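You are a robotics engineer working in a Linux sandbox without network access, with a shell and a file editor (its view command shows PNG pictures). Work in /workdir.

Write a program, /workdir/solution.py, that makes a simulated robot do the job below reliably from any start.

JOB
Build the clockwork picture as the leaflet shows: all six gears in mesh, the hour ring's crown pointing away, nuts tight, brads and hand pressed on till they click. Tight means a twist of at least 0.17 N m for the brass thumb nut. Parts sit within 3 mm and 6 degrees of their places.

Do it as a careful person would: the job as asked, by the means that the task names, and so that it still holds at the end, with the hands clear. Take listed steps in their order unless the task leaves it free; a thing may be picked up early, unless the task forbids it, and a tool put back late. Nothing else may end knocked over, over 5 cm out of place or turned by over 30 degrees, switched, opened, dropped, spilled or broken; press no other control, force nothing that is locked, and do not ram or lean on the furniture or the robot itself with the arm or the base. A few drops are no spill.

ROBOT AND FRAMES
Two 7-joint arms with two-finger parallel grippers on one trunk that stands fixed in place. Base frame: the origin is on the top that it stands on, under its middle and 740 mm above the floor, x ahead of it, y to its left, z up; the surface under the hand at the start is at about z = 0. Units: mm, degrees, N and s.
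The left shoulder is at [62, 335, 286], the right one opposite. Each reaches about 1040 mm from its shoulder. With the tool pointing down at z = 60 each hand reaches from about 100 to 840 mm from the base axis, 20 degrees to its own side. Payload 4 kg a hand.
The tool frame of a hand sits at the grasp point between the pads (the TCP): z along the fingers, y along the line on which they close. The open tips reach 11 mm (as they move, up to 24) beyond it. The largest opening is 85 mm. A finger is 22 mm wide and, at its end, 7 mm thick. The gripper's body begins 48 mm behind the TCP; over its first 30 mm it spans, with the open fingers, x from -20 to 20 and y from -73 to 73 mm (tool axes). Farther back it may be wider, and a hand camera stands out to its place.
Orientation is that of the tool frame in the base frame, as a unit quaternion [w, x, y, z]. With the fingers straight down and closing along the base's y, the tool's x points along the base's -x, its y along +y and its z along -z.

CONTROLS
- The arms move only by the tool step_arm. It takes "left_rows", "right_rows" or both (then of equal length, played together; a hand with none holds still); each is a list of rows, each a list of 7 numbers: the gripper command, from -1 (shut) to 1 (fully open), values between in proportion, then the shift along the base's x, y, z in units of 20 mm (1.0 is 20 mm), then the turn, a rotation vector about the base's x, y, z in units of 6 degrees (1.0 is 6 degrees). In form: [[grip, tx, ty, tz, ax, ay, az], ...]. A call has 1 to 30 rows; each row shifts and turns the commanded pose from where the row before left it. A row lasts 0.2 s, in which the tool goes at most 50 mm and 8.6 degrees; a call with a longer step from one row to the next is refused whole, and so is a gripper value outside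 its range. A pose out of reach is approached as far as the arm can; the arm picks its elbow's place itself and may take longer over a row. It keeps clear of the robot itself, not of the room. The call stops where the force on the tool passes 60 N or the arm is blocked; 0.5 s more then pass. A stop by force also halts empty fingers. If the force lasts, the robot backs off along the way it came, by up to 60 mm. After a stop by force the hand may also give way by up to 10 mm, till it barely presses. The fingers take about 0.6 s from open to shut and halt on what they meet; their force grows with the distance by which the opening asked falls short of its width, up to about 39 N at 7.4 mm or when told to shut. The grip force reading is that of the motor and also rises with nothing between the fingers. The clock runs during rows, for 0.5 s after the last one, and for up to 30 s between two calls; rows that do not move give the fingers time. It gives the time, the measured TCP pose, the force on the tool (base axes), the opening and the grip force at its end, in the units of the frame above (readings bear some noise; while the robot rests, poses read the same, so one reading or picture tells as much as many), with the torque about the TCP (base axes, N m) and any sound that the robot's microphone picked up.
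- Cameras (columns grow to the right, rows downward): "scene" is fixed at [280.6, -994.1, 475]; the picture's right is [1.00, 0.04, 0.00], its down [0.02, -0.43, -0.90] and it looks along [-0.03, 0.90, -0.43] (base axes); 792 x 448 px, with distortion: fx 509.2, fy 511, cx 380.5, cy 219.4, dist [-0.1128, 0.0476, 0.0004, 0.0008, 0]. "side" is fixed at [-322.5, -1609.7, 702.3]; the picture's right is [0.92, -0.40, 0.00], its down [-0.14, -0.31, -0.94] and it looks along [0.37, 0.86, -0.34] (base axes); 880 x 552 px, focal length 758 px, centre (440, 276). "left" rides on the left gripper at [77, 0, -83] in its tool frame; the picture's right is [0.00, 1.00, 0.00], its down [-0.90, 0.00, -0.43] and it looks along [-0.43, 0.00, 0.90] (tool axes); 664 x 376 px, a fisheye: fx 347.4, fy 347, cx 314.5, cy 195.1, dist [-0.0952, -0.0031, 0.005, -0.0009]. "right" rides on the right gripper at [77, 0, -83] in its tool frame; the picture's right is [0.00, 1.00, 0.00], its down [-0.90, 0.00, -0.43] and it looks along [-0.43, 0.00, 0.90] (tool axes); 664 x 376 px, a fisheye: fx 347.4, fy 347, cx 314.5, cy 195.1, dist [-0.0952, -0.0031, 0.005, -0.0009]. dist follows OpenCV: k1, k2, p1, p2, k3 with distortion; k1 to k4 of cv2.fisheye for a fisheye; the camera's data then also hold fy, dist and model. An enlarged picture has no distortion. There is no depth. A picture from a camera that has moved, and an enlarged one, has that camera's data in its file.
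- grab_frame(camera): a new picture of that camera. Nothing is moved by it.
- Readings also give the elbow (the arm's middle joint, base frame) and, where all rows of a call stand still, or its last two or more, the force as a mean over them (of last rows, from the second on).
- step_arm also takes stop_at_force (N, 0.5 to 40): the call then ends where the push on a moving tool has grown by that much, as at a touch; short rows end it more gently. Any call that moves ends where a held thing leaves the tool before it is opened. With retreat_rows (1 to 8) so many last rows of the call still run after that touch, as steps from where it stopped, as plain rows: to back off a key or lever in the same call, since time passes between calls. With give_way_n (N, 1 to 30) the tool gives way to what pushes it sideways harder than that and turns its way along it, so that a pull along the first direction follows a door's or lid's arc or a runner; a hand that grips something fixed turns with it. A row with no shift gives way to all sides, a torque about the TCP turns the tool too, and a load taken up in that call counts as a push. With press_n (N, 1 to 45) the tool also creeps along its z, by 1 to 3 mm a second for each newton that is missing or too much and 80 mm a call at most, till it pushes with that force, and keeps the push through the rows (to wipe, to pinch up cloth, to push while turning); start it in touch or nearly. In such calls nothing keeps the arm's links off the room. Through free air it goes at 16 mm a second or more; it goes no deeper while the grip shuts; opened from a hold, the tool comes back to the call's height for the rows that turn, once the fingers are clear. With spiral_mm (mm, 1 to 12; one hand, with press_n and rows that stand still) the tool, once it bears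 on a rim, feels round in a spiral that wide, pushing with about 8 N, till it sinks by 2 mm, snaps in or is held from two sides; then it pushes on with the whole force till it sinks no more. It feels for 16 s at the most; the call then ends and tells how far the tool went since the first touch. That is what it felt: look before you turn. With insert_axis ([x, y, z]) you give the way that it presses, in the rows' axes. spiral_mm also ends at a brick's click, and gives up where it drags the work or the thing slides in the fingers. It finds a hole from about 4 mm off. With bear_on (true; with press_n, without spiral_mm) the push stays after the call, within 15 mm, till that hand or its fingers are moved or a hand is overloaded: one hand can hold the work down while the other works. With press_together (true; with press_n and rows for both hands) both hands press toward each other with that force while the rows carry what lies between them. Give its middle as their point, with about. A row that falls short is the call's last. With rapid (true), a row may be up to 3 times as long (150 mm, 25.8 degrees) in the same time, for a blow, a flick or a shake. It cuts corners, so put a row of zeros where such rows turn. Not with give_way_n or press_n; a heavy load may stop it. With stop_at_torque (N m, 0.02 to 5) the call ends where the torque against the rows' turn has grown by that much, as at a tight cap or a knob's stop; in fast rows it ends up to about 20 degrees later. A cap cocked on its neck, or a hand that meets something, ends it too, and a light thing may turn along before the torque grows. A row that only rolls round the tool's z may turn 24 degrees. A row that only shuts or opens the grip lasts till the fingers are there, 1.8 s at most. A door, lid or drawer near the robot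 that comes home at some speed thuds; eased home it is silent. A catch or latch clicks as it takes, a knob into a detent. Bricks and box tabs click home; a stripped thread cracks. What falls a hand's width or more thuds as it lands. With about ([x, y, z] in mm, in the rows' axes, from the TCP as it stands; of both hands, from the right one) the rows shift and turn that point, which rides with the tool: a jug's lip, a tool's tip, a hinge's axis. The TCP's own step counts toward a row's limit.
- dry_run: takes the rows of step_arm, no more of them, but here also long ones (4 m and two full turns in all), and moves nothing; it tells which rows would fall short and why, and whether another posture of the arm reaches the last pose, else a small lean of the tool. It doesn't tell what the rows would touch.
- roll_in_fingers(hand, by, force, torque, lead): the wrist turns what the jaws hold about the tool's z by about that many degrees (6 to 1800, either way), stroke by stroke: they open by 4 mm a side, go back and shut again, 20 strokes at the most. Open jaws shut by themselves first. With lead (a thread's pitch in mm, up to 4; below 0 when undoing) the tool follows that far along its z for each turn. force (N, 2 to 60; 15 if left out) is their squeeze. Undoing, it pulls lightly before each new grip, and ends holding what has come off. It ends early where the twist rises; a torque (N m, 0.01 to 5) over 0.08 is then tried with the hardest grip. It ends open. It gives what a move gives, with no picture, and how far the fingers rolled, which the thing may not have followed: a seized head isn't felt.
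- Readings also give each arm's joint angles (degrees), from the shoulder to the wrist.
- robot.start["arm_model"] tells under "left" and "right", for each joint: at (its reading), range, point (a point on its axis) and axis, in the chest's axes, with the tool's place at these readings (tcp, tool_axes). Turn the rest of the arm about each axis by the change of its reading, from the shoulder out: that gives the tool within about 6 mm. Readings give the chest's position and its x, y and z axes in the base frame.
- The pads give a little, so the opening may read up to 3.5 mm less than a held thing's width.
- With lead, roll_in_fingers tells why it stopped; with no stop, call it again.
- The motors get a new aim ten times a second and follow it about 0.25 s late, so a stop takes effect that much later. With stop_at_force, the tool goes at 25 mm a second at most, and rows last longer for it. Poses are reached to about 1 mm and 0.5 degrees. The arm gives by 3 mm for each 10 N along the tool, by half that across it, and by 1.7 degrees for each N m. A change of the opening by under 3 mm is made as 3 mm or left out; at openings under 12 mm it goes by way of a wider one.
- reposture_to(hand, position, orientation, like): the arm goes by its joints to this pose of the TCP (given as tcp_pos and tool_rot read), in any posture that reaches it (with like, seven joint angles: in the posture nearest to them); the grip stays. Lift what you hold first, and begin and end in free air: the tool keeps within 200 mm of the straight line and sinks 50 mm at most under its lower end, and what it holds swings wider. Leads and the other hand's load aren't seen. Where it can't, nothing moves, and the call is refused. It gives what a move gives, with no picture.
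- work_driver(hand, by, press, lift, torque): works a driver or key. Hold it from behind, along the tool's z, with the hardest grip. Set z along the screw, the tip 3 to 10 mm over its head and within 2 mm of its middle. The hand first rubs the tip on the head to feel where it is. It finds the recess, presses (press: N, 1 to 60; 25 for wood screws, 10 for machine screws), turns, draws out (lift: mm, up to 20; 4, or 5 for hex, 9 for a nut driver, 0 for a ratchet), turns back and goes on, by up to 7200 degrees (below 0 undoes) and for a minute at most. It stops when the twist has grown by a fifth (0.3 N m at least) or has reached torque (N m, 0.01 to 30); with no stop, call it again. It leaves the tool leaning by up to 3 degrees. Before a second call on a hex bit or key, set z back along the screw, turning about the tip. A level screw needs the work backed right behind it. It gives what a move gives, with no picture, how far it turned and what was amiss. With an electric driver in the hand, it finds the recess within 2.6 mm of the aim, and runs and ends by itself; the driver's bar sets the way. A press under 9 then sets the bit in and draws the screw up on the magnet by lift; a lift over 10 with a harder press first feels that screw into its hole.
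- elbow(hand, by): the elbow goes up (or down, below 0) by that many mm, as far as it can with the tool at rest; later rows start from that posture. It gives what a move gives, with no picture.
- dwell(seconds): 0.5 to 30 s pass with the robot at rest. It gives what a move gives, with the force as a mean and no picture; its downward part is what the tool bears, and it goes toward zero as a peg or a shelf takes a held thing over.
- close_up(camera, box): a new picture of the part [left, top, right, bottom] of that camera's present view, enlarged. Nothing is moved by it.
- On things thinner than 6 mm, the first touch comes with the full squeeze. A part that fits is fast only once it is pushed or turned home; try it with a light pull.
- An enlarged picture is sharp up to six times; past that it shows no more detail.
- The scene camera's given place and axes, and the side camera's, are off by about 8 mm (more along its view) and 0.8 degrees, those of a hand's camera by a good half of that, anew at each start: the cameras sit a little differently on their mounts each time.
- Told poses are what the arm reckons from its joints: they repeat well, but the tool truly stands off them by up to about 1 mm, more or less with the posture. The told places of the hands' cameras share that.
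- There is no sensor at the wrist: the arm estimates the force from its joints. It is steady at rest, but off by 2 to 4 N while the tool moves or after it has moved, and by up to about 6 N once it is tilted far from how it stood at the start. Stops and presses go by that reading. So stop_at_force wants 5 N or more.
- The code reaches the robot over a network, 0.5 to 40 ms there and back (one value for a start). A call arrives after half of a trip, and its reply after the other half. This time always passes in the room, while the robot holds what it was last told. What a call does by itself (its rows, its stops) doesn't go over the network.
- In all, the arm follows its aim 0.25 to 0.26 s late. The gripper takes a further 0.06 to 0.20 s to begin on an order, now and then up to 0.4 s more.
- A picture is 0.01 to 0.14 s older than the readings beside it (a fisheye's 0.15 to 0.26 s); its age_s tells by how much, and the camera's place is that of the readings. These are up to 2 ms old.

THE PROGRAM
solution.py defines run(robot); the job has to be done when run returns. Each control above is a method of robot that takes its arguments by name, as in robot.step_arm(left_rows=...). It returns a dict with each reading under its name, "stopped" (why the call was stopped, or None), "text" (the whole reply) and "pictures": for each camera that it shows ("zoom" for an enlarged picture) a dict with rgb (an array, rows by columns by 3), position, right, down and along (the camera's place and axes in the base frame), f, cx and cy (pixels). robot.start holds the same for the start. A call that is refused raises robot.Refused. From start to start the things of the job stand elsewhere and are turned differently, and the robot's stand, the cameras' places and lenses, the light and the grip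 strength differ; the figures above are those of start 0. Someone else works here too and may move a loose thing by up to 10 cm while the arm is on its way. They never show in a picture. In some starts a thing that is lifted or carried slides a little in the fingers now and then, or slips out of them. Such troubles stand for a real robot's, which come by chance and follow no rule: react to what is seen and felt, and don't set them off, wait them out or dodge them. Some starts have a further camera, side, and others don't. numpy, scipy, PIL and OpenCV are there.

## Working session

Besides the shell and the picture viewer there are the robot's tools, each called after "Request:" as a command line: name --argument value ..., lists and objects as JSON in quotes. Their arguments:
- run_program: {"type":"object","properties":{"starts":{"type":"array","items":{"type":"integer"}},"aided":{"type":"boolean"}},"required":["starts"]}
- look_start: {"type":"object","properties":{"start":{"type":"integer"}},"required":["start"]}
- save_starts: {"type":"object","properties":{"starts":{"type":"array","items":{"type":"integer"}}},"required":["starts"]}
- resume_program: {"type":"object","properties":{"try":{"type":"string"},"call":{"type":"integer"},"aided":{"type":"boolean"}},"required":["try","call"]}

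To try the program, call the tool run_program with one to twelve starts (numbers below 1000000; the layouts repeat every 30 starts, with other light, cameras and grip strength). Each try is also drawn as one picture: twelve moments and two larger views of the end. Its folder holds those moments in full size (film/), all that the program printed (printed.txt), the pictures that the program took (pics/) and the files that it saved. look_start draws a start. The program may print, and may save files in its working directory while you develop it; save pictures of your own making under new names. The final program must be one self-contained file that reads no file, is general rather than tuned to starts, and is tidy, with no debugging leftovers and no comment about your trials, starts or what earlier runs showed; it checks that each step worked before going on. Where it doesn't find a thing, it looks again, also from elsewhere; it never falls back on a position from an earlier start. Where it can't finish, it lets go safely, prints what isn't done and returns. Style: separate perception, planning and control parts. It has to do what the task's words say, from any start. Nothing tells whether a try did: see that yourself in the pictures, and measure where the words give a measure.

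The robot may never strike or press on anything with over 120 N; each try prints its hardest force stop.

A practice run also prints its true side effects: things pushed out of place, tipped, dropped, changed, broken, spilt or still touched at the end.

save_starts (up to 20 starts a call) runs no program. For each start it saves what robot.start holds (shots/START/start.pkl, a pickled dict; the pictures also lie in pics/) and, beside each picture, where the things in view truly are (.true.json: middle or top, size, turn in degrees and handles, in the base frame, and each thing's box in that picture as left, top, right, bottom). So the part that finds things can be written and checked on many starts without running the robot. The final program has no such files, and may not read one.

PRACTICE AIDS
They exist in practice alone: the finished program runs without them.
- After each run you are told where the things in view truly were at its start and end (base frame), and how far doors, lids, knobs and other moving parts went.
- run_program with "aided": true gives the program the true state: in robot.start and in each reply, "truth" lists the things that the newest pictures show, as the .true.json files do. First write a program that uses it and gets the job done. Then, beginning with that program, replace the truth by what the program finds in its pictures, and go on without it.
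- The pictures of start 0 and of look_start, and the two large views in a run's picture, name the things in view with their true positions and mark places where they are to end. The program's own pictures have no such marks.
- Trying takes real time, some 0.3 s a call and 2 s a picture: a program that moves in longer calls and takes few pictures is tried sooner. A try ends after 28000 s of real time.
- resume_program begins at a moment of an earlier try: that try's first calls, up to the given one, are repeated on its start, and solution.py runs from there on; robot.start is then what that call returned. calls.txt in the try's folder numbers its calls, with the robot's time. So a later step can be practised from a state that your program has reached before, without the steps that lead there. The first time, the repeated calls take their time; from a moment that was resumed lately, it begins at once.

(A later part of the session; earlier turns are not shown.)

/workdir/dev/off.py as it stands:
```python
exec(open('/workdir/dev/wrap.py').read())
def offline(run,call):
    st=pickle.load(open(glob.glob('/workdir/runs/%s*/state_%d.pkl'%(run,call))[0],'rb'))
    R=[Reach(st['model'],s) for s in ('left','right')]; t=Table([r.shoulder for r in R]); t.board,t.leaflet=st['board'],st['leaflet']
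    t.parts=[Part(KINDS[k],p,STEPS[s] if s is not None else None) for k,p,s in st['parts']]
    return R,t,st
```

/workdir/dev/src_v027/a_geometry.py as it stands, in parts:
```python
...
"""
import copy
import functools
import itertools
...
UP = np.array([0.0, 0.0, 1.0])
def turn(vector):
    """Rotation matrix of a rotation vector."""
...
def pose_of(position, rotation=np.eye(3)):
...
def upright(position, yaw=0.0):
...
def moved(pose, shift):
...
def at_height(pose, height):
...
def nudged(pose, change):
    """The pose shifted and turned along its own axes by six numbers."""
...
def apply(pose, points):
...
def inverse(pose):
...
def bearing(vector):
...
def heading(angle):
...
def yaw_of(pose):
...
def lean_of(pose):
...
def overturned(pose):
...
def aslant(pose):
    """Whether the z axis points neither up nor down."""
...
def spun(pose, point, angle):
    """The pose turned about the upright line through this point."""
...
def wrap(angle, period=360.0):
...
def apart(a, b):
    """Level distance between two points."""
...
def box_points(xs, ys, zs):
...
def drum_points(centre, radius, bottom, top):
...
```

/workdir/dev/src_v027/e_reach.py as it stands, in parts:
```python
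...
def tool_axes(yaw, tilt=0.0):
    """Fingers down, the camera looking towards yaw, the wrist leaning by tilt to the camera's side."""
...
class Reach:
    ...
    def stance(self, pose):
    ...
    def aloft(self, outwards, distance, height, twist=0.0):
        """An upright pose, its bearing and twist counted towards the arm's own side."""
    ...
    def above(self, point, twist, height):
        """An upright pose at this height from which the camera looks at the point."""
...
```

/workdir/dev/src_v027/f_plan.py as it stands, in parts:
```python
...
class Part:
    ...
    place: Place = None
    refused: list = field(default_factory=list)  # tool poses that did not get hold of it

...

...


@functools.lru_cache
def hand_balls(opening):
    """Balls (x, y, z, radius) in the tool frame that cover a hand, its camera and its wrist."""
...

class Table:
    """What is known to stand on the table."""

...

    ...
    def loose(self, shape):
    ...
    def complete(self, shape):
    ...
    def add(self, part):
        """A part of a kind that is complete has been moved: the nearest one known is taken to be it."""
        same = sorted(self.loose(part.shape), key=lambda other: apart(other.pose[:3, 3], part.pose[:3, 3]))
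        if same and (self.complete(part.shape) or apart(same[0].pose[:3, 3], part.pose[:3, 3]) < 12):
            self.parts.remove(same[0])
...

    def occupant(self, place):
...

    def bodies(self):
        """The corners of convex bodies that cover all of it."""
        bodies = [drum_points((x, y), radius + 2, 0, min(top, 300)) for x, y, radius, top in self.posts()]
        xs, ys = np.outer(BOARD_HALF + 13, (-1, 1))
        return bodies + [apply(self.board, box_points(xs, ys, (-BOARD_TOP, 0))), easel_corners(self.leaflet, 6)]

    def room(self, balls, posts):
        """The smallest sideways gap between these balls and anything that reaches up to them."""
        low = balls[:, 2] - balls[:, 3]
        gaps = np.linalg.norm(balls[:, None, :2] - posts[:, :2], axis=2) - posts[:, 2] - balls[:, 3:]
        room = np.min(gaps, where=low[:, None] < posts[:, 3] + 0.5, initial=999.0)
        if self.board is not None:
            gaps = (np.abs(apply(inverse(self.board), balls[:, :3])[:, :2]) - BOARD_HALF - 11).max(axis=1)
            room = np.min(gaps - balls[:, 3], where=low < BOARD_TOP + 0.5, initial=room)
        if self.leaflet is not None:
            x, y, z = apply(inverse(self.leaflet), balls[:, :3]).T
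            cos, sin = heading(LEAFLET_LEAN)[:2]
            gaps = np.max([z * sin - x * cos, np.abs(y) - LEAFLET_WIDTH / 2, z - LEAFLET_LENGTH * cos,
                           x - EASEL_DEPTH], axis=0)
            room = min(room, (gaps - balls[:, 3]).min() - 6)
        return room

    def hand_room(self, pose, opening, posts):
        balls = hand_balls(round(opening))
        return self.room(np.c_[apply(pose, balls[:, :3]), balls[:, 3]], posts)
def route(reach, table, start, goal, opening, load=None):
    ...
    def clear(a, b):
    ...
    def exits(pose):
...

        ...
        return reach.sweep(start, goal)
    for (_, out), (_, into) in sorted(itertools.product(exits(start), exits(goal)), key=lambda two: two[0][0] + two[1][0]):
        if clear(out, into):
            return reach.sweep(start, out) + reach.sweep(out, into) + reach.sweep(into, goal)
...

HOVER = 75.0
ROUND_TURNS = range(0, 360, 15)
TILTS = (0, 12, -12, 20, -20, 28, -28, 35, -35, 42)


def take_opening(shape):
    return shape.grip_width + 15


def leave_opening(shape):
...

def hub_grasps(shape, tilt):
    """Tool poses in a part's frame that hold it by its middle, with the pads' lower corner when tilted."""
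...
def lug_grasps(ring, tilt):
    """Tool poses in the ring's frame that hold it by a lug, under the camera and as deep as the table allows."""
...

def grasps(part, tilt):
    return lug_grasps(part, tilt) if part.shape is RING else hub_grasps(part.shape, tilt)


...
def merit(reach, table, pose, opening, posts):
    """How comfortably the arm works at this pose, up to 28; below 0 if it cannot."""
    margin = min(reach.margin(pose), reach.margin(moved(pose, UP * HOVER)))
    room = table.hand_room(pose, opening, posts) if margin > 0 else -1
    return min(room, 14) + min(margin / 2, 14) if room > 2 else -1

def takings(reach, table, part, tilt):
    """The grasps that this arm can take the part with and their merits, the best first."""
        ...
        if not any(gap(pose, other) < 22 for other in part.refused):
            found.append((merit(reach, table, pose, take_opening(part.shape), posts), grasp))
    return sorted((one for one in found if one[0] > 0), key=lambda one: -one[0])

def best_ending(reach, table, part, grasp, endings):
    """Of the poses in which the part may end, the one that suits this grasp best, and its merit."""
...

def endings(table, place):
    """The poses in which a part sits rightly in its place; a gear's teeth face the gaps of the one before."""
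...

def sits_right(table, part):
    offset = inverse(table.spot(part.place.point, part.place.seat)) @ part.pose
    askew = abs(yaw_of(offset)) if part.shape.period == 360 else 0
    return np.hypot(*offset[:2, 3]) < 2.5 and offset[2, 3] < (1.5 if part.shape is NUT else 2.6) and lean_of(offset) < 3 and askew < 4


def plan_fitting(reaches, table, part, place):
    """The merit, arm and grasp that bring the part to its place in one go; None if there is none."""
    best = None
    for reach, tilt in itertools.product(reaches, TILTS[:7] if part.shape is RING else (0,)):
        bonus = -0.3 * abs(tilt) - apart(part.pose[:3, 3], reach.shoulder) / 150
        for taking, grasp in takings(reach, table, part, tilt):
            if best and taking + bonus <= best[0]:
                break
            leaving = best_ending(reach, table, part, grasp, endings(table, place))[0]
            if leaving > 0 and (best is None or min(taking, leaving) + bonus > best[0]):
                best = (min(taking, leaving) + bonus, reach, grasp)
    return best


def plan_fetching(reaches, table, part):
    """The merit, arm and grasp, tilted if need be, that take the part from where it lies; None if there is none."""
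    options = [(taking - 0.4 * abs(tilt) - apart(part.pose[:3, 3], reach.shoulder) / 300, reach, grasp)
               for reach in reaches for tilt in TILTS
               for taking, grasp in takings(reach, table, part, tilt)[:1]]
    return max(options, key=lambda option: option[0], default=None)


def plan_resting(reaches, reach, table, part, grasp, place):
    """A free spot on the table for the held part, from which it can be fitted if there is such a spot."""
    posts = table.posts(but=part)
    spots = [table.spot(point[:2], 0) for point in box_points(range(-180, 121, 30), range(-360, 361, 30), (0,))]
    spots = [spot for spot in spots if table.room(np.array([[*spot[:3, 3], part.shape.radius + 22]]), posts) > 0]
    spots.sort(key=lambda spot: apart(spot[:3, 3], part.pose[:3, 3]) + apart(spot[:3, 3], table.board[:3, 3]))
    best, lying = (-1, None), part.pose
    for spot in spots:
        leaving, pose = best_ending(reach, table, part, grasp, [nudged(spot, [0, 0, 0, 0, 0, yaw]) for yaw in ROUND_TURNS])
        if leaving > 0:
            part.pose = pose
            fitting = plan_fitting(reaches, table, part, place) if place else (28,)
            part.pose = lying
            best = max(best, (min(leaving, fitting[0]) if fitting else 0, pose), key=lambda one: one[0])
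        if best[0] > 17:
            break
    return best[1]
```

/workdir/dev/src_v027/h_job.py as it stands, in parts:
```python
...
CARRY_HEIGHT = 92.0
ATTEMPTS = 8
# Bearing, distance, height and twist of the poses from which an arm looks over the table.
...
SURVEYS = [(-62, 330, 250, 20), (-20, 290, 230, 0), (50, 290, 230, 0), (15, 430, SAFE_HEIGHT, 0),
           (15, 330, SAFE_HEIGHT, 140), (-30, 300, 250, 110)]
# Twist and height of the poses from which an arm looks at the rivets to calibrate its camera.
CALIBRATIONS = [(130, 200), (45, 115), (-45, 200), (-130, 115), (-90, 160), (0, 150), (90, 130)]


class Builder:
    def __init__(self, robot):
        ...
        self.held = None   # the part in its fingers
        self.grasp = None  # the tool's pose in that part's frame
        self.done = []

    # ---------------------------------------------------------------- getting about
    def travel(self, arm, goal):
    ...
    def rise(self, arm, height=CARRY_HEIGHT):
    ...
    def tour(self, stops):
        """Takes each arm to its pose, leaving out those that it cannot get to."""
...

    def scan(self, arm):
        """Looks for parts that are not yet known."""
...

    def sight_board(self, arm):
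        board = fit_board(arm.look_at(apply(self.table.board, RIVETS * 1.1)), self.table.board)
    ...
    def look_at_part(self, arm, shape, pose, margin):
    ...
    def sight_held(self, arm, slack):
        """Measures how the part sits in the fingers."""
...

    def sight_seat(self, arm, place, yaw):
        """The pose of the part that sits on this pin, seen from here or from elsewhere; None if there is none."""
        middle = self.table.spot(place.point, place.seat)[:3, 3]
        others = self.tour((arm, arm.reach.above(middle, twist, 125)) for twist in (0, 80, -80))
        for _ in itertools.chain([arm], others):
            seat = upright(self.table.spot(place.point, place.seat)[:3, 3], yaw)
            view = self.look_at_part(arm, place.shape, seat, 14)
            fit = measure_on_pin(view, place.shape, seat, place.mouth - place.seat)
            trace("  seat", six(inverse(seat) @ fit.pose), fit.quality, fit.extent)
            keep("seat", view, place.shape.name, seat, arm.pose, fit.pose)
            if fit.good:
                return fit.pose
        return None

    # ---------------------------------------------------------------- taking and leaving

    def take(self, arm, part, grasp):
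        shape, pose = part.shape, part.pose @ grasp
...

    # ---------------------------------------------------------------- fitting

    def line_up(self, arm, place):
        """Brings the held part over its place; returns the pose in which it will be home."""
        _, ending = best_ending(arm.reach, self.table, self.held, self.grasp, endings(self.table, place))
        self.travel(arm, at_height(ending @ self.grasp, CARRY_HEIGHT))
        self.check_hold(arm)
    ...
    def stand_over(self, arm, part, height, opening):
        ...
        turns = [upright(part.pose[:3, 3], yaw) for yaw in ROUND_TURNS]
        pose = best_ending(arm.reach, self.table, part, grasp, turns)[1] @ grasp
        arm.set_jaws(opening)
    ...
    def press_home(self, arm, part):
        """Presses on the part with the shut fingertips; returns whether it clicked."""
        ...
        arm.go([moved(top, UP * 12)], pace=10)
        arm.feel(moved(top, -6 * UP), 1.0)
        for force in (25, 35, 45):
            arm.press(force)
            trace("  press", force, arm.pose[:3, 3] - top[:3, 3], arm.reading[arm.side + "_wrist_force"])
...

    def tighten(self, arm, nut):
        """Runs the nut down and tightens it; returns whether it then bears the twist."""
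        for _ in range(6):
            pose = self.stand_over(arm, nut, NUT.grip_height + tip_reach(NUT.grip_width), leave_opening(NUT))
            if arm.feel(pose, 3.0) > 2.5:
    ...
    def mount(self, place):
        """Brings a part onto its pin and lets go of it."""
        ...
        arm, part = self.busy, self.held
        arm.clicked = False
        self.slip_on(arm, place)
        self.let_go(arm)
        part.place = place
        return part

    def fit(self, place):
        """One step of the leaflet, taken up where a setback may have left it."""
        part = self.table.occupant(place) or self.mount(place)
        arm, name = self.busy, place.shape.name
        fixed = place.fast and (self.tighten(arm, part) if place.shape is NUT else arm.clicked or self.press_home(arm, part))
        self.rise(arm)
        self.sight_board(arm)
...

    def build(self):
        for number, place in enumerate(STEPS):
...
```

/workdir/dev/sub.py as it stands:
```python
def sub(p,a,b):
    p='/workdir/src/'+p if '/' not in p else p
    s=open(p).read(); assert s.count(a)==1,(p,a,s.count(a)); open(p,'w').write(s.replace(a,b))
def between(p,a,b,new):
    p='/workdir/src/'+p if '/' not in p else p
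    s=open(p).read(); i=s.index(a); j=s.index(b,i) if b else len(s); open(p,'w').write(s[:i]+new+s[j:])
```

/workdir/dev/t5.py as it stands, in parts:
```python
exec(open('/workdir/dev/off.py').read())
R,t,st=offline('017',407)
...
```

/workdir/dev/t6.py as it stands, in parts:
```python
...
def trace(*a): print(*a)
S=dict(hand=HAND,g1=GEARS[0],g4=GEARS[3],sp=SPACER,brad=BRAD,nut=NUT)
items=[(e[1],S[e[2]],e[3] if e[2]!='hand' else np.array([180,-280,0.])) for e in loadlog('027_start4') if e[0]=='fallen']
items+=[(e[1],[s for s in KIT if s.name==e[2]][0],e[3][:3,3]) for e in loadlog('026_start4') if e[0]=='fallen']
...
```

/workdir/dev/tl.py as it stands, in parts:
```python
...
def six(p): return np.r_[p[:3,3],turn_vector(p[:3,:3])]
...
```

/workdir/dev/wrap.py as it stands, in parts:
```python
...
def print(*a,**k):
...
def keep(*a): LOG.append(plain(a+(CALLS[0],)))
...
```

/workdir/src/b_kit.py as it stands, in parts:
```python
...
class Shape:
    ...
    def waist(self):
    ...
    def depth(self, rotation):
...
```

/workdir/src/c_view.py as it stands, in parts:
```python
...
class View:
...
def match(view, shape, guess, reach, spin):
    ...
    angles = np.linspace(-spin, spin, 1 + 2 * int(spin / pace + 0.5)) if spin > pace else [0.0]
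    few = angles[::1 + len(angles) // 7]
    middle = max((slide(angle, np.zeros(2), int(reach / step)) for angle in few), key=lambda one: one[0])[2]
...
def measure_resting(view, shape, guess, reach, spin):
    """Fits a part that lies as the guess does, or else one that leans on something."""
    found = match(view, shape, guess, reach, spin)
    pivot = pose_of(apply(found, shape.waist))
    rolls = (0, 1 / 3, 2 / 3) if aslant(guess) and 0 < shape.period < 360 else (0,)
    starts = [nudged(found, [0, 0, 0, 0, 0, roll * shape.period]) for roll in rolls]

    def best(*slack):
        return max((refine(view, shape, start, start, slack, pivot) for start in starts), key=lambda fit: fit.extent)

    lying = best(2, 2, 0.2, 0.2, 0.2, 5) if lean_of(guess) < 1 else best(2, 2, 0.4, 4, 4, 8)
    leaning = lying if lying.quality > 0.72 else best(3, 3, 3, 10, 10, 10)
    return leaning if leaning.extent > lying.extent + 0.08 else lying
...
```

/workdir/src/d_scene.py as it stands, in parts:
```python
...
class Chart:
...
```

```bash
cd /workdir; cat > /tmp/e3.py <<'E'
exec(open('/workdir/dev/sub.py').read())
between('c_view.py','    found = match(view, shape, guess, reach, spin)\n    pivot','    lying = best(','''    rolls = (0, 1 / 3, 2 / 3) if aslant(guess) and 0 < shape.period < 360 else (0,)
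    starts = [match(view, shape, nudged(guess, [0, 0, 0, 0, 0, roll * shape.period]), reach, spin) for roll in rolls]

    def best(*slack):
        fits = [refine(view, shape, start, start, slack, pose_of(apply(start, shape.waist))) for start in starts]
        return max(fits, key=lambda fit: fit.extent)

''')
# ---------------- plan
between('f_plan.py','    refused: list','@functools.lru_cache','''    fixed: bool = False                          # whether it has clicked home or borne the twist
    refused: list = field(default_factory=list)  # tool poses that did not get hold of it

    @property
    def middle(self):
        return apply(self.pose, self.shape.waist)

    @property
    def floor(self):
        """The height of its lowest point."""
        return max(self.middle[2] - self.shape.depth(self.pose[:3, :3]), 0)

    @property
    def raised(self):
        return self.floor > BATTEN_TOP / 2

    def width(self, grasp):
        """How wide it is between the fingers: at its grip or, if it has fallen over, at its ends or its waist."""
        if not overturned(self.pose):
            return self.shape.grip_width
        return self.shape.height if abs(grasp[2, 1]) > 0.9 else 2 * self.shape.drums[0][0]

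    def posts(self):
        x, y, radius, top = np.array(self.shape.posts, float).T
        middles, (cos, sin) = apply(self.pose, np.c_[x, y, top / 2]), np.abs(heading(lean_of(self.pose))[:2])
        return np.c_[middles[:, :2], np.hypot(radius, sin * top / 2), middles[:, 2] + cos * top / 2 + sin * radius]


''')
sub('f_plan.py','''        if same and (self.complete(part.shape) or apart(same[0].pose[:3, 3], part.pose[:3, 3]) < 12):''','''        if same and (self.complete(part.shape) or apart(same[0].middle, part.middle) < 10):''')
sub('f_plan.py','''key=lambda other: apart(other.pose[:3, 3], part.pose[:3, 3]))''','''key=lambda other: apart(other.middle, part.middle))''')
between('f_plan.py','    def bodies(self):','    def room(','''    def bodies(self):
        """The corners of convex bodies that cover all of it."""
        xs, ys = np.outer(BOARD_HALF + 13, (-1, 1))
        return post_bodies(self.posts()) + [apply(self.board, box_points(xs, ys, (-BOARD_TOP, 0))),
                                            easel_corners(self.leaflet, 6)]

    def decoys(self, shape):
        """Bodies that cover what might be taken for a part of this kind; of a mounted gear that is its hub."""
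        posts = [part.posts()[-1:] if part.place and part.shape in GEARS else part.posts()
                 for part in self.parts if part.shape.colour == shape.colour]
        return post_bodies(np.vstack([self.frame] + posts)) + [easel_corners(self.leaflet, 6)]

    def footings(self, eye, point, lift):
        """Where a thing may lie whose middle, lift above its footing, is seen from the eye in line with this point."""
        found = []
        for height in [0.0, BOARD_TOP] + [*{round(top) for _, _, radius, top in self.posts() if 15 < radius and top < 50}]:
            spot = eye + (point - eye) * (eye[2] - height - lift) / (eye[2] - point[2]) - UP * lift
            on_board = (np.abs(apply(inverse(self.board), spot)[:2]) < BOARD_HALF).all()
            tops = [round(top) for x, y, radius, top in self.posts() if apart(spot, (x, y)) < radius > 15]
            if height in tops + [BOARD_TOP * on_board]:
                found.append(spot)
        return found

''')
between('f_plan.py','            gaps = (np.abs(apply(inverse(self.board)','        if self.leaflet is not None:','''            over = np.abs(apply(inverse(self.board), balls[:, :3])[:, :2])
            for *half, top in BOARD_BLOCKS:
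                room = np.min((over - half).max(axis=1) - balls[:, 3], where=low < top + 0.5, initial=room)
''')
sub('f_plan.py','''class Table:
''','''def post_bodies(posts):
    return [drum_points((x, y), radius + 2, 0, min(top, 300)) for x, y, radius, top in posts]


class Table:
''')
between('f_plan.py','    for (_, out), (_, into) in sorted(','        if clear(out, into)','''    detours = sorted(itertools.product(exits(start), exits(goal)), key=lambda two: two[0][0] + two[1][0])
    for (_, out), (_, into) in detours:
''')
between('f_plan.py','HOVER = 75.0','def hub_grasps','''HOVER = 75.0
PLAY = 8.0  # how much wider than a part the fingers open to let go of it, and at least to take it
ROUND_TURNS = range(0, 360, 15)
TILTS = (0, 12, -12, 20, -20, 28, -28, 2, -2, 35, -35, 42, -42)  # a slight tilt stands for a grip with the pads' end
LEAVING_TILTS = range(42, -67, -3)


''')
sub('f_plan.py','''def grasps(part, tilt):
    return lug_grasps(part, tilt) if part.shape is RING else hub_grasps(part.shape, tilt)
''','''def waist_grasps(part, tilt):
    """Tool poses in an overturned part's frame that hold it round its waist or by its ends, clear of its footing."""
    cos, sin = heading(abs(tilt))[:2]
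    free = part.middle[2] - part.floor - (1.5 if part.raised else 0.7)
    edge = np.clip((free - cos) / sin, 4, 12) if abs(tilt) > 5 else 4.5 if tilt else 11  # from the pads' lower corner
    reach = np.array([np.sign(tilt) * (11 - edge), 0, -min((free - edge * sin) / cos, 5)])
    if part.shape is HAND and not aslant(part.pose):
        yaws = yaw_of(part.pose) + np.array([0, 180])
    elif aslant(part.pose):
        level = abs(lean_of(part.pose) - 90) < 15 and abs(tilt) < 5
        yaws = bearing(part.pose[:, 2]) + np.arange(0, 360, 90 if level and part.shape is not HAND else 180)
    else:
        yaws = ROUND_TURNS
    found = [inverse(part.pose) @ pose_of(part.middle, tool_axes(yaw, tilt)) for yaw in yaws]
    return [grasp @ pose_of(-reach - UP * tip_reach(part.width(grasp))) for grasp in found]


def grasps(part, tilt):
    if part.shape is RING:
        return lug_grasps(part, tilt)
    return waist_grasps(part, tilt) if overturned(part.pose) else hub_grasps(part.shape, tilt)


def unrest(shape, rotation):
    """How far from upright a part stays when set down like this: below 40 it rights itself, below 80 it lies level."""
    lean, tall = lean_of(rotation), shape.depth(rotation) > 15
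    if lean < (74 if tall else 25):
        return lean * (0.1 if tall else 0.6)
    return 40 + abs(lean - 90) if abs(lean - 90) < 12 and not tall else 80


def righting(part, grasp):
    """The unrest and the rotation in which the part is best set down from this grasp."""
    if not overturned(part.pose):
        return 0, np.eye(3)
    options = [(tool_axes(0, tilt) @ grasp[:3, :3].T, 0.05 * abs(tilt) + max(-42 - tilt, 0)) for tilt in LEAVING_TILTS]
    return min(((unrest(part.shape, rotation) + strain, rotation) for rotation, strain in options), key=lambda one: one[0])
''')
sub('f_plan.py','''found.append((merit(reach, table, pose, take_opening(part.shape), posts), grasp))''','''found.append((merit(reach, table, pose, part.width(grasp) + PLAY, posts), grasp))''')
sub('f_plan.py','''    """How comfortably the arm works at this pose, up to 28; below 0 if it cannot."""''','''    """How comfortably the arm works at this pose, up to 30; below 0 if it cannot."""''')
sub('f_plan.py','return min(room, 14) + min(margin / 2, 14) if room > 2 else -1','return min(room, 16) + min(margin / 2, 14) if room > 2 else -1')
between('f_plan.py','def best_ending','def endings','''def leavings(reach, table, part, grasp, poses):
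    """The poses in which the part may end and their merits with this grasp, the best first."""
    posts, opening = table.posts(but=part), part.width(grasp) + PLAY
    rated = [(merit(reach, table, pose @ grasp, opening, posts), pose) for pose in poses]
    return sorted(rated, key=lambda one: (-round(one[0]), abs(reach.stance(one[1] @ grasp)[3])))


''')
between('f_plan.py','    askew = abs(yaw_of(offset))','def plan_fitting','''    askew = abs(yaw_of(offset)) if part.shape.period == 360 else 0
    high = offset[2, 3] > (1.5 if part.shape is NUT else 2.6)
    return np.hypot(*offset[:2, 3]) < 2.5 and not high and lean_of(offset) < 4 and askew < 5


''')
between('f_plan.py','def plan_fitting',None,'''def plan_fitting(reaches, table, part, place):
    """The merit, arm and grasp that bring the part to its place in one go; None if there is none."""
    best = None
    tilts = () if overturned(part.pose) else TILTS[:7] if part.shape is RING else (0,)
    for reach, tilt in itertools.product(reaches, tilts):
        bonus = -0.3 * abs(tilt) - apart(part.middle, reach.shoulder) / 150
        for taking, grasp in takings(reach, table, part, tilt):
            if best and taking + bonus <= best[0]:
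                break
            leaving = leavings(reach, table, part, grasp, endings(table, place))[0][0]
            if leaving > 0 and (best is None or min(taking, leaving) + bonus > best[0]):
                best = (min(taking, leaving) + bonus, reach, grasp)
    return best


def plan_fetching(reaches, table, part):
    """The merit, arm and grasp that take the part from where it lies, and right it most; None if there is none."""
    options = []
    for reach, tilt in itertools.product(reaches, TILTS):
        strain = 0.4 * abs(tilt) + 3 * (tilt != 0) + apart(part.middle, reach.shoulder) / 300
        options += [(taking - strain - righting(part, grasp)[0], reach, grasp)
                    for taking, grasp in takings(reach, table, part, tilt)[:4]]
    return max(options, key=lambda option: option[0], default=None)


def prospect(reaches, table, part, pose, place):
    """How well the work would go on with the part set down in this pose."""
    left = unrest(part.shape, pose[:3, :3])
    lying, part.pose = part.pose, pose if left >= 40 else upright([*pose[:2, 3], 0], yaw_of(pose))
    plan = plan_fetching(reaches, table, part) if left >= 40 else plan_fitting(reaches, table, part, place)
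    part.pose = lying
    return max(plan[0] + (left - 12) * (left >= 40), 0) if plan else 0


def plan_resting(reaches, reach, table, part, grasp, attitude, place):
    """A free pose on the table for the held part, from which it can be brought to its place if there is such a pose."""
    posts, fallen = table.posts(but=part), overturned(part.pose)
    spots = [table.spot(point[:2], 0)[:3, 3] for point in box_points(range(-180, 121, 30), range(-360, 361, 30), (0,))]
    clearance = part.shape.radius * (1 + fallen) + 22
    spots = [spot for spot in spots if table.room(np.array([[*spot, clearance]]), posts) > 0]
    spots.sort(key=lambda spot: apart(spot, part.middle) + apart(spot, table.board[:3, 3]))
    best = (-1, None)
    for spot in spots:
        poses = [part.shape.lying(spot, turn(UP * yaw) @ attitude) for yaw in ROUND_TURNS]
        for leaving, pose in leavings(reach, table, part, grasp, poses)[:6 if overturned(attitude) else 1]:
            if leaving > max(best[0], 0):
                ahead = prospect(reaches, table, part, pose, place) if place else leaving
                best = max(best, (min(leaving, ahead), pose), key=lambda one: one[0])
        if best[0] > 17:
            break
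    return best[1]
''')
# ---------------- job
sub('h_job.py','''        self.grasp = None  # the tool's pose in that part's frame
''','''        self.grasp = None  # the tool's pose in that part's frame
        self.ready = False  # whether the part can be fitted as it is held
''')
between('h_job.py','    def scan(self','    def sight_board','''    def scan(self, arm, lost=None):
        """Looks for parts that are not yet known; one of the lost kind may lie any way up, and anywhere."""
        view = arm.look()
        chart = Chart(view.without(self.table.bodies()))
        if chart.table is None:
            return
        for middle, radius in chart.blobs():
            if middle[0] > 0 and self.table.room(np.array([[*middle[:2], 0, 0]]), self.table.posts()) > 3:
                with contextlib.suppress(Setback):
                    found = identify(arm.look_at(drum_points(middle, radius + 12, 0, 20)), middle, radius, lost)
                    trace("    blob", middle[:2], radius, found and found[0].name, found and six(found[1]))
                    if found:
                        self.table.add(Part(*found))
        if lost not in (None, RING) and not self.table.complete(lost):
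            for point in Chart(view.without(self.table.decoys(lost))).spots(lost.colour, chart.table)[:4]:
                with contextlib.suppress(Setback):
                    if self.pick_out(arm, lost, self.table.footings(view.eye, point, 0.7 * lost.height)):
                        return

    def pick_out(self, arm, shape, points):
        """Looks for a part that lies at one of these points among other things; returns whether it is there."""
        if not points:
            return False
        view = arm.look_at(np.vstack([drum_points(point, shape.radius + 16, point[2], point[2] + 20) for point in points]))
        keep("pick", view, shape.name, points)
        fit = locate(view.without(self.table.decoys(shape)), shape, points, 8 + 0.3 * shape.radius, True)
        if fit:
            trace("    picked", six(fit.pose))
            self.table.add(Part(shape, fit.pose))
        return bool(fit)

    def search(self, shape, near=None):
        """Looks for a loose part of this kind, first round the given point and then everywhere."""
        stops = [(arm, arm.reach.aloft(*stance)) for arm in self.arms for stance in SURVEYS]
        if near is not None:
            arm = self.busy
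            stops = [(arm, arm.reach.above(near, twist * arm.reach.sign, height)) for twist, height in GLANCES] + stops
        self.rise(self.busy)
        for arm in self.arms:
            arm.set_jaws(FULL_OPENING)
        known = len(self.table.loose(shape))
        for arm in self.tour(stops):
            self.scan(arm, shape)
            if len(self.table.loose(shape)) > known:
                return

    def find_again(self, part):
        self.table.parts.remove(part)
        self.search(part.shape, part.middle * [1, 1, 0])

''')
sub('h_job.py','''CALIBRATIONS = [''','''CALIBRATIONS = [''')
sub('h_job.py','''(90, 130)]
''','''(90, 130)]
GLANCES = [(0, 220), (110, 160), (-110, 160)]  # the same for looking round a place where a part was lost
''')
sub('a_geometry.py','import copy\n','import contextlib\nimport copy\n')
between('h_job.py','    def sight_seat(self','    # ---------------------------------------------------------------- taking','''    def sight_seat(self, arm, place, yaw):
        """The pose of the part on this pin, seen from elsewhere too unless it sits right; None if there is none."""
        seat, pose = upright(self.table.spot(place.point, place.seat)[:3, 3], yaw), None
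        others = self.tour((arm, arm.reach.above(seat[:3, 3], twist, 125)) for twist in (0, 80, -80))
        for _ in itertools.chain([arm], others):
            view = self.look_at_part(arm, place.shape, seat, 14)
            fit = measure_on_pin(view, place.shape, seat, place.mouth - place.seat)
            trace("  seat", six(inverse(seat) @ fit.pose), fit.quality, fit.extent)
            keep("seat", view, place.shape.name, seat, arm.pose, fit.pose)
            if fit.good and fit.extent > 0.45:
                if pose is not None or sits_right(self.table, place, fit.pose):
                    return fit.pose
                pose = fit.pose
        return pose

''')
between('f_plan.py','def sits_right','def plan_fitting','''def sits_right(table, place, pose):
    offset = inverse(table.spot(place.point, place.seat)) @ pose
    askew = abs(yaw_of(offset)) if place.shape.period == 360 else 0
    high = offset[2, 3] > (1.5 if place.shape is NUT else 2.6)
    return np.hypot(*offset[:2, 3]) < 2.5 and not high and lean_of(offset) < 4 and askew < 5


''')
between('h_job.py','    def take(self','    # ---------------------------------------------------------------- fitting','''    def sight_lying(self, arm, part, pose):
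        """Measures the part under the hand; returns the tool's pose, made to follow it."""
        shape, before = part.shape, part.pose
        view = self.look_at_part(arm, shape, before, 14)
        fit = measure_resting(view, shape, before, 12, 25 if aslant(before) else 180)
        trace("  lies", shape.name, arm.side, six(fit.pose), fit.quality, fit.extent, arm.reach.stance(pose))
        keep("lies", view, shape.name, before, arm.pose, fit.pose)
        if not fit.good:
            self.find_again(part)
            raise Setback(f"the {shape.name} was not where it had been")
        axis = 2 if aslant(before) else 0
        spin = wrap(bearing(fit.pose[:, axis]) - bearing(before[:, axis])) if axis or shape.period == 360 else 0
        middle, part.pose = part.middle, fit.pose
        if apart(middle, part.middle) > 6 or abs(spin) > 8 or overturned(before) != overturned(fit.pose):
            part.refused.clear()
            raise Setback(f"the {shape.name} has moved")
        return moved(spun(pose, middle, spin), part.middle - middle)

    def take(self, arm, part, grasp):
        name, pose, width = part.shape.name, part.pose @ grasp, part.width(grasp)
        room = self.table.hand_room(pose, width + PLAY, self.table.posts(but=part))
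        opening = width + PLAY + np.clip(2 * (room - 4), 0, 7)
        part.refused.append(pose)
        self.rise(arm)
        arm.set_jaws(opening)
        self.travel(arm, moved(pose, UP * HOVER))
        pose = self.sight_lying(arm, part, pose)
        arm.go([moved(pose, UP * 30)], pace=20)
        if arm.feel(pose, 3.0) > 2.5:
            raise Setback(f"the fingers met something on their way down to the {name}")
        arm.grip(0)
        trace("  opening", arm.opening, arm.pose[:3, 3] - pose[:3, 3])
        if abs(arm.opening - width) > 3:
            arm.grip(opening)
            raise Setback(f"the fingers missed the {name}")
        self.held, self.grasp = part, inverse(part.pose) @ arm.pose
        part.refused.clear()
        if lean_of(pose) > 175 and lean_of(part.pose) < 5:
            self.sight_held(arm, (2, 1, 0.3, 0.3, 0.5, 3))

    def holds(self, arm):
        return arm.opening > self.held.width(self.grasp) - 5

    def check_hold(self, arm):
        if not self.holds(arm):
            raise Setback(f"the {self.held.shape.name} slipped out of the fingers")

    def let_go(self, arm):
        part, self.held = self.held, None
        pose = arm.pose @ inverse(self.grasp)
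        arm.grip(part.width(self.grasp) + PLAY)
        part.pose = pose

    def put_down(self, arm, place=None):
        """Sets the held part on a free spot; one that had fallen over is turned towards upright and looked at anew."""
        part, fallen = self.held, overturned(self.held.pose)
        attitudes = [righting(part, self.grasp)[1]] + [part.pose[:3, :3]] * fallen
        spots = (plan_resting(self.reaches, arm.reach, self.table, part, self.grasp, one, place) for one in attitudes)
        spot = next((spot for spot in spots if spot is not None), None)
        if spot is None:
            raise Setback("there is no free spot on the table")
        pose = spot @ self.grasp
        trace("  resting", apply(spot, part.shape.waist), lean_of(spot), arm.reach.stance(pose))
        self.travel(arm, at_height(pose, CARRY_HEIGHT))
        arm.go([moved(pose, UP * 15)], pace=20)
        arm.feel(moved(pose, -2 * UP), 1.2)
        self.check_hold(arm)
        self.let_go(arm)
        part.pose = spot
        if fallen:
            self.find_again(part)

    def choose(self, place):
        """A part to take up and the plan for it: one to fit, else one to set down better, else one in its way."""
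        parts = self.table.loose(place.shape)
        beside = [other for other in self.table.parts if other.place is None and other.shape is not place.shape
                  and any(apart(other.middle, part.middle) < other.shape.radius + 40 for part in parts)]
        fitting = functools.partial(plan_fitting, place=place)
        for planner, candidates in ((fitting, parts), (plan_fetching, parts), (plan_fetching, beside)):
            plans = [(plan, part) for part in candidates if (plan := planner(self.reaches, self.table, part))]
            if plans:
                (_, reach, grasp), part = max(plans, key=lambda one: one[0][0])
                return self.arms[self.reaches.index(reach)], part, grasp, planner is fitting
            if planner is plan_fetching and any(part.refused for part in parts):
                break
        for part in parts:
            part.refused.clear()
        raise Setback(f"the {place.shape.name} is out of reach")

    def fetch(self, place):
        """Gets a part for this place into the fingers, first righting it or setting it within better reach."""
        for _ in range(6):
            if not self.table.loose(place.shape):
                self.search(place.shape)
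            if not self.table.loose(place.shape):
                raise Setback(f"no {place.shape.name} is to be seen")
            arm, part, grasp, self.ready = self.choose(place)
            self.take(arm, part, grasp)
            if self.ready:
                return
            self.put_down(arm, place if part.shape is place.shape else None)
        raise Setback(f"the {place.shape.name} cannot be brought to its place")

''')
sub('h_job.py','''        _, ending = best_ending(arm.reach, self.table, self.held, self.grasp, endings(self.table, place))
''','''        ending = leavings(arm.reach, self.table, self.held, self.grasp, endings(self.table, place))[0][1]
''')
sub('h_job.py','pose = best_ending(arm.reach, self.table, part, grasp, turns)[1] @ grasp','pose = leavings(arm.reach, self.table, part, grasp, turns)[0][1] @ grasp')
sub('h_job.py','''NUT.grip_width), leave_opening(NUT))''','''NUT.grip_width), NUT.grip_width + PLAY)''')
between('h_job.py','        for force in (25, 35, 45):','    def tighten','''        arm.clicked = False
        arm.feel(moved(top, -6 * UP), 1.0)
        for force in (25, 35, 45):
            arm.press(force)
            trace("  press", force, arm.pose[:3, 3] - top[:3, 3], arm.reading[arm.side + "_wrist_force"])
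            if arm.clicked:
                break
        self.rise(arm)
        arm.grip(FULL_OPENING)
        return arm.clicked

''')
sub('h_job.py','''        arm.feel(moved(top, -6 * UP), 1.0)
        arm.clicked = False
''','''        arm.clicked = False
''')
between('h_job.py','        part.place = place\n        return part','    def build(self)','''        part.place, part.fixed = place, arm.clicked and place.shape in (BRAD, HAND)
        return part

    def fit(self, place):
        """One step of the leaflet, taken up where a setback may have left it."""
        part = self.table.occupant(place) or self.mount(place)
        arm, name = self.busy, place.shape.name
        if place.fast and not part.fixed:
            part.fixed = self.tighten(arm, part) if place.shape is NUT else self.press_home(arm, part)
        self.rise(arm)
        self.sight_board(arm)
        pose = self.sight_seat(arm, place, yaw_of(part.pose))
        if pose is None and not part.fixed:
            self.find_again(part)
            raise Setback(f"the {name} does not show in its place")
        part.pose = part.pose if pose is None else pose
        if pose is not None and not sits_right(self.table, place, pose):
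            part.place = place if place.fast else None
            raise Setback(f"the {name} does not sit right")
        if place.fast and not part.fixed:
            raise Setback(f"the {name} is not fast")

    def recover(self, place, attempt):
        """Looks for a part that has slipped out, or sets one down that will not go on, to take it anew."""
        arm, part = self.busy, self.held
        if part is None:
            return
        if self.holds(arm):
            if attempt % 2 or not self.ready:
                self.put_down(arm, place if part.shape is place.shape else None)
            return
        self.held, part.pose = None, arm.pose @ inverse(self.grasp)
        self.rise(arm)
        arm.grip(FULL_OPENING)
        over_pin = self.ready and apart(part.middle, self.table.spot(place.point, 0)[:3, 3]) < 15
        pose = self.sight_seat(arm, place, yaw_of(part.pose)) if over_pin else None
        if pose is None:
            self.find_again(part)
        else:
            part.pose, part.place = pose, place

''')
sub('h_job.py','ATTEMPTS = 8','ATTEMPTS = 10')
E
python /tmp/e3.py; grep -n "take_opening\|leave_opening\|best_ending\|find_blobs\|\.hide(" src/*.py; python dev/build.py /tmp/s.py; python dev/t6.py | paste - - | sed 's/  */ /g' | cut -c1-210 | grep "nut\|brad"
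```

```text
1805 lines; long: [190, 964, 1091, 1302, 1481] []
 fits enamel brad [(90, 177, 8, 0.91, 0.91), (90, -3, 8, 0.79, 0.79), (90, 59, 8, 0.5, 0.5), (90, -119, 8, 0.47, 0.47)]	 -> enamel brad [ 154.56 -262.22 8.1 ] 177 1.3
 fits enamel brad [(90, 178, 8, 0.84, 0.84), (90, -2, 8, 0.6, 0.6), (88, 56, 8, 0.45, 0.45), (90, 94, 8, 0.4, 0.4)]	 -> enamel brad [ 155.03 -262.1 8.18] 178 1.2
 fits enamel brad [(90, 177, 8, 0.85, 0.85), (90, -3, 8, 0.7, 0.7), (178, -83, 10, 0.52, 0.52), (93, 89, 8, 0.49, 0.49)]	 -> enamel brad [ 154.93 -262.31 8.09] 177 1.3
 fits brass thumb nut [(91, 63, 13, 0.81, 0.81), (89, -115, 12, 0.57, 0.57), (87, 151, 12, 0.4, 0.4), (87, 150, 12, 0.39, 0.39)]	 -> brass thumb nut [ 315.9 -463.31 12.57] 63 3.1
 fits brass thumb nut [(91, 63, 13, 0.85, 0.85), (92, 152, 13, 0.56, 0.56), (92, 152, 13, 0.54, 0.54), (92, -118, 13, 0.48, 0.48)]	 -> brass thumb nut [ 316.5 -462.92 12.61] 63 3.1
 fits brass thumb nut [(90, 63, 13, 0.76, 0.76), (91, -28, 13, 0.43, 0.43), (91, -28, 13, 0.42, 0.42), (91, 148, 13, 0.41, 0.41)]	 -> brass thumb nut [ 316.36 -463.14 12.62] 63 3.0
 fits enamel brad [(0, 67, 0, 0.64, 0.64), (89, 11, 8, 0.48, 0.48), (179, 152, 11, 0.38, 0.38), (88, 176, 8, 0.37, 0.37)]	 -> enamel brad [ 478.07 -314.46 4.13] 67 1.5
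 fits enamel brad [(0, 111, 0, 0.98, 0.98), (180, 87, 11, 0.56, 0.56), (88, 87, 8, 0.48, 0.48), (91, 1, 8, 0.46, 0.46)]	 -> enamel brad [ 477.61 -314.39 4.12] 111 1.4
 fits enamel brad [(89, -117, 8, 0.8, 0.8), (89, -27, 8, 0.48, 0.48), (89, -27, 8, 0.47, 0.47), (91, 60, 8, 0.46, 0.46)]	 -> enamel brad [ 289.53 -399.01 8.15] -117 1.5
 fits enamel brad [(90, -117, 8, 0.92, 0.92), (90, 63, 8, 0.79, 0.79), (85, -31, 8, 0.51, 0.51), (86, -29, 8, 0.47, 0.47)]	 -> enamel brad [ 289.08 -399.14 8.2 ] -117 1.4
 fits brass thumb nut [(90, 55, 12, 0.56, 0.56), (92, -125, 13, 0.55, 0.55), (39, 145, 5, 0.42, 0.42), (92, 149, 13, 0.4, 0.4)]	 -> None None None 3.2
 fits brass thumb nut [(90, 56, 13, 0.8, 0.8), (89, 148, 12, 0.53, 0.53), (89, 148, 12, 0.52, 0.52), (89, -33, 12, 0.45, 0.45)]	 -> brass thumb nut [ 385.32 -308.87 12.59] 56 3.0
 fits enamel brad [(91, -4, 8, 0.78, 0.78), (89, 176, 8, 0.69, 0.69), (90, 154, 8, 0.36, 0.36), (84, -94, 8, 0.34, 0.34)]	 -> enamel brad [444.65 309.56 8.09] -4 1.3
 fits enamel brad [(92, -3, 8, 0.78, 0.78), (87, 177, 8, 0.67, 0.67), (90, -91, 8, 0.35, 0.35), (89, 81, 8, 0.34, 0.34)]	 -> enamel brad [445.15 309.42 8.12] -3 1.4
 fits brass thumb nut [(180, 179, 14, 0.84, 0.84), (0, -7, -3, 0.68, 0.68), (37, 168, 4, 0.49, 0.49), (88, -126, 12, 0.45, 0.45)]	 -> brass thumb nut [264.29 190.64 5.52] 179 3.1
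 fits brass thumb nut [(180, 8, 14, 0.81, 0.81), (10, -8, 0, 0.61, 0.61), (37, -18, 4, 0.46, 0.46), (38, -25, 4, 0.45, 0.45)]	 -> brass thumb nut [263.54 190.7 5.54] 8 3.3
```

```bash
cd /workdir; cat > /tmp/e4.py <<'E'
exec(open('/workdir/dev/sub.py').read())
sub('c_view.py','''    starts = [match(view, shape, nudged(guess, [0, 0, 0, 0, 0, roll * shape.period]), reach, spin) for roll in rolls]
''','''    found = match(view, shape, guess, reach, spin)
    starts = [nudged(found, [0, 0, 0, 0, 0, roll * shape.period]) for roll in rolls]
''')
sub('c_view.py','few = angles[::1 + len(angles) // 7]','few = angles[::1 + len(angles) // (16 if aslant(guess) else 7)]')
E
python /tmp/e4.py; python dev/t6.py | paste - - | sed 's/  */ /g' | cut -c1-210 | grep "nut\|brad\|hand" | sed 's/fits//; s/), (.*, (.*, (.*)\]/)../'
cat > dev/t12.py <<'E'
exec(open('/workdir/dev/off.py').read())
def trace(*a): pass
R,t,st=offline('027_start4',356)
t.parts=[]
def add(s,x,y,lean=0,yaw=0,roll=0): p=Part(s,s.lying(np.array([x,y,0.]),turn(UP*yaw)@turn([0,lean,0])@turn(UP*roll))); t.parts.append(p); return p
P=[add(HAND,185.7,-283.3,90,31,83),add(BRAD,154.6,-262.2,90,177),add(BRAD,289.5,-399,90,-117),add(BRAD,445,309.5,90,-4),add(NUT,316,-463,90,63),add(NUT,385.3,-309,90,56),add(SPACER,378.6,-637,90,51),add(GEARS[3],396,-487,180),add(NUT,264,191,180),add(BRAD,300,330,180),add(HAND,250,400,166,40),add(GEARS[0],400,450,142,100),add(NUT,200,300,39,10)]
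for p in P:
    t0=time.time(); pl=plan_fetching(R,t,p)
    if not pl: print(p.shape.name,'none'); continue
    m,r,g=pl; u,att=righting(p,g); t1=time.time()
    sp=plan_resting(R,r,t,p,g,att,STEPS[0] if p.shape in GEARS else next(s for s in STEPS if s.shape is p.shape))
    low=lambda T:apply(T,hand_balls(round(p.width(g)))[:,:3])[:,2]-hand_balls(round(p.width(g)))[:,3]
    print(p.shape.name[:12],round(lean_of(p.pose)),'merit %.0f'%m,R.index(r),r.stance(p.pose@g),'low %.1f'%low(p.pose@g).min(),'| unrest %.0f lean %.0f'%(u,lean_of(att)),None if sp is None else (sp[:2,3],r.stance(sp@g),round(low(sp@g).min(),1)),'%.1f %.1fs'%(t1-t0,time.time()-t1))
E
ls runs/027_start4 | grep state; python dev/t12.py
```

```text
  clock hand [(91, 31, 8, 0.82, 0.82)..	 -> clock hand [ 185.66 -283.27 7.99] 31 2.6
  clock hand [(91, 31, 8, 0.69, 0.69)..	 -> clock hand [ 186.1 -283.62 7.96] 31 2.7
  clock hand [(91, 31, 8, 0.75, 0.75)..	 -> clock hand [ 185.74 -283.67 7.96] 31 2.7
  enamel brad [(90, 178, 8, 0.9, 0.9)..	 -> enamel brad [ 154.56 -262.22 8.11] 178 0.9
  enamel brad [(90, 178, 8, 0.85, 0.85)..	 -> enamel brad [ 155.02 -262.11 8.18] 178 1.0
  enamel brad [(90, 177, 8, 0.83, 0.83)..	 -> enamel brad [ 154.92 -262.33 8.05] 177 1.0
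  brass thumb nut [(91, 63, 13, 0.81, 0.81)..	 -> brass thumb nut [ 315.91 -463.31 12.58] 63 2.2
  brass thumb nut [(91, 63, 13, 0.85, 0.85)..	 -> brass thumb nut [ 316.5 -462.92 12.61] 63 2.2
  brass thumb nut [(90, 63, 13, 0.76, 0.76)..	 -> brass thumb nut [ 316.36 -463.14 12.62] 63 2.3
  enamel brad [(0, 67, 0, 0.64, 0.64)..	 -> enamel brad [ 478.07 -314.46 4.13] 67 1.1
  enamel brad [(0, 111, 0, 0.98, 0.98)..	 -> enamel brad [ 477.61 -314.39 4.12] 111 1.0
  enamel brad [(89, -117, 8, 0.8, 0.8)..	 -> enamel brad [ 289.53 -399.01 8.15] -117 1.0
  enamel brad [(90, -117, 8, 0.92, 0.92)..	 -> enamel brad [ 289.08 -399.14 8.2 ] -117 1.0
  brass thumb nut [(91, 56, 13, 0.85, 0.85)..	 -> brass thumb nut [ 385.41 -309.18 12.59] 56 2.3
  brass thumb nut [(90, 56, 13, 0.8, 0.8)..	 -> brass thumb nut [ 385.32 -308.87 12.59] 56 2.3
  enamel brad [(91, -4, 8, 0.79, 0.79)..	 -> enamel brad [444.65 309.61 8.07] -4 1.0
  enamel brad [(92, -3, 8, 0.78, 0.78)..	 -> enamel brad [445.15 309.42 8.12] -3 1.0
  brass thumb nut [(180, 179, 14, 0.84, 0.84)..	 -> brass thumb nut [264.29 190.64 5.52] 179 2.4
  brass thumb nut [(180, 8, 14, 0.81, 0.81)..	 -> brass thumb nut [263.54 190.7 5.54] 8 2.5
state_356.pkl
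clock hand 90 merit -4 1 [ 26.98 354.99 -29.23   4.02  42.  ] low 0.7 | unrest 6 lean 6 (array([135.59, 181.52]), array([ 106.1 ,  532.29,  -32.54, -106.1 ,  -42.  ]), np.float64(-2.6)) 0.1 0.0s
enamel brad 90 merit -30 0 [-80.44 600.91  51.7   77.44   2.  ] low 2.9 | unrest 41 lean 89 (array([ 193.98, -212.93]), array([-76.11, 566.01,  51.54,   1.11,   3.  ]), np.float64(2.8)) 0.0 0.1s
enamel brad 90 merit 4 1 [-64.26 296.57 -29.23 -52.74  42.  ] low 0.7 | unrest 6 lean 6 (array([195.25, 121.13]), array([  98.98,  515.18,  -33.86, -113.98,  -42.  ]), np.float64(-3.9)) 0.1 1.4s
enamel brad 90 merit 3 0 [ -3.4  608.01 -29.23  -0.6   42.  ] low 0.7 | unrest 6 lean 6 (array([ 433.23, -120.97]), array([-71.61, 475.34, -33.86,  71.61, -42.  ]), np.float64(-3.9)) 0.1 1.3s
brass thumb  90 merit 2 1 [  5.96 344.09  -4.45  57.04  35.  ] low 1.5 | unrest 10 lean 13 (array([163.78, 121.77]), array([ 101.79,  518.89,  -30.58, -116.79,  -42.  ]), np.float64(-0.3)) 0.1 0.8s
brass thumb  90 merit 2 0 [-45.44 639.95 -29.55 -78.56 -42.  ] low 0.7 | unrest 6 lean 6 (array([ 371.76, -240.47]), array([-80.69, 578.18, -31.28, -99.31,  42.  ]), np.float64(-1.0)) 0.1 0.3s
copper space 90 merit 3 1 [-16.4  477.7  -29.25  67.4   42.  ] low 0.7 | unrest 6 lean 6 (array([436.02, 118.39]), array([ 27.53, 550.47, -31.63,  92.47, -42.  ]), np.float64(-1.7)) 0.1 1.4s
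medium brass 180 merit -26 1 [-61.5  304.26 -31.34 -88.5   42.  ] low 0.7 | unrest 34 lean 72 (array([133.16, 152.26]), array([ 110.89,  598.33, -128.16, -125.89,  -66.  ]), np.float64(-4.0)) 0.3 0.9s
brass thumb  180 merit -39 0 [-18.2  445.4  -29.57  18.2   42.  ] low 0.7 | unrest 48 lean 96 (array([ 155.34, -120.96]), array([-102.77,  520.36,  -29.01,  117.77,  -42.  ]), np.float64(1.3)) 0.3 0.5s
enamel brad 180 merit -39 0 [-35.68 366.12 -29.23 -39.32  42.  ] low 0.7 | unrest 48 lean 96 (array([ 189.73, -120.03]), array([-99.36, 514.21, -31.61, 114.36, -42.  ]), np.float64(-1.7)) 0.3 0.6s
clock hand 166 merit -19 0 [ 28.73 351.67  15.32  11.27  28.  ] low 0.7 | unrest 34 lean 72 None 0.0 0.0s
largest bras 142 merit 5 0 [ 40.7  413.87  20.79  59.3   28.  ] low 12.1 | unrest 9 lean 72 (array([ 130.92, -119.21]), array([-104.87,  521.72,  -13.68,  119.87,  -42.  ]), np.float64(21.2)) 0.1 1.0s
brass thumb  39 merit 26 1 [ 77.45 645.31  54.48 -67.45   0.  ] low 6.3 | unrest 2 lean 0 (array([226.66, 240.77]), array([ 53.56, 527.39, -21.48,  81.44, -39.  ]), np.float64(-2.1)) 0.0 0.3s
```

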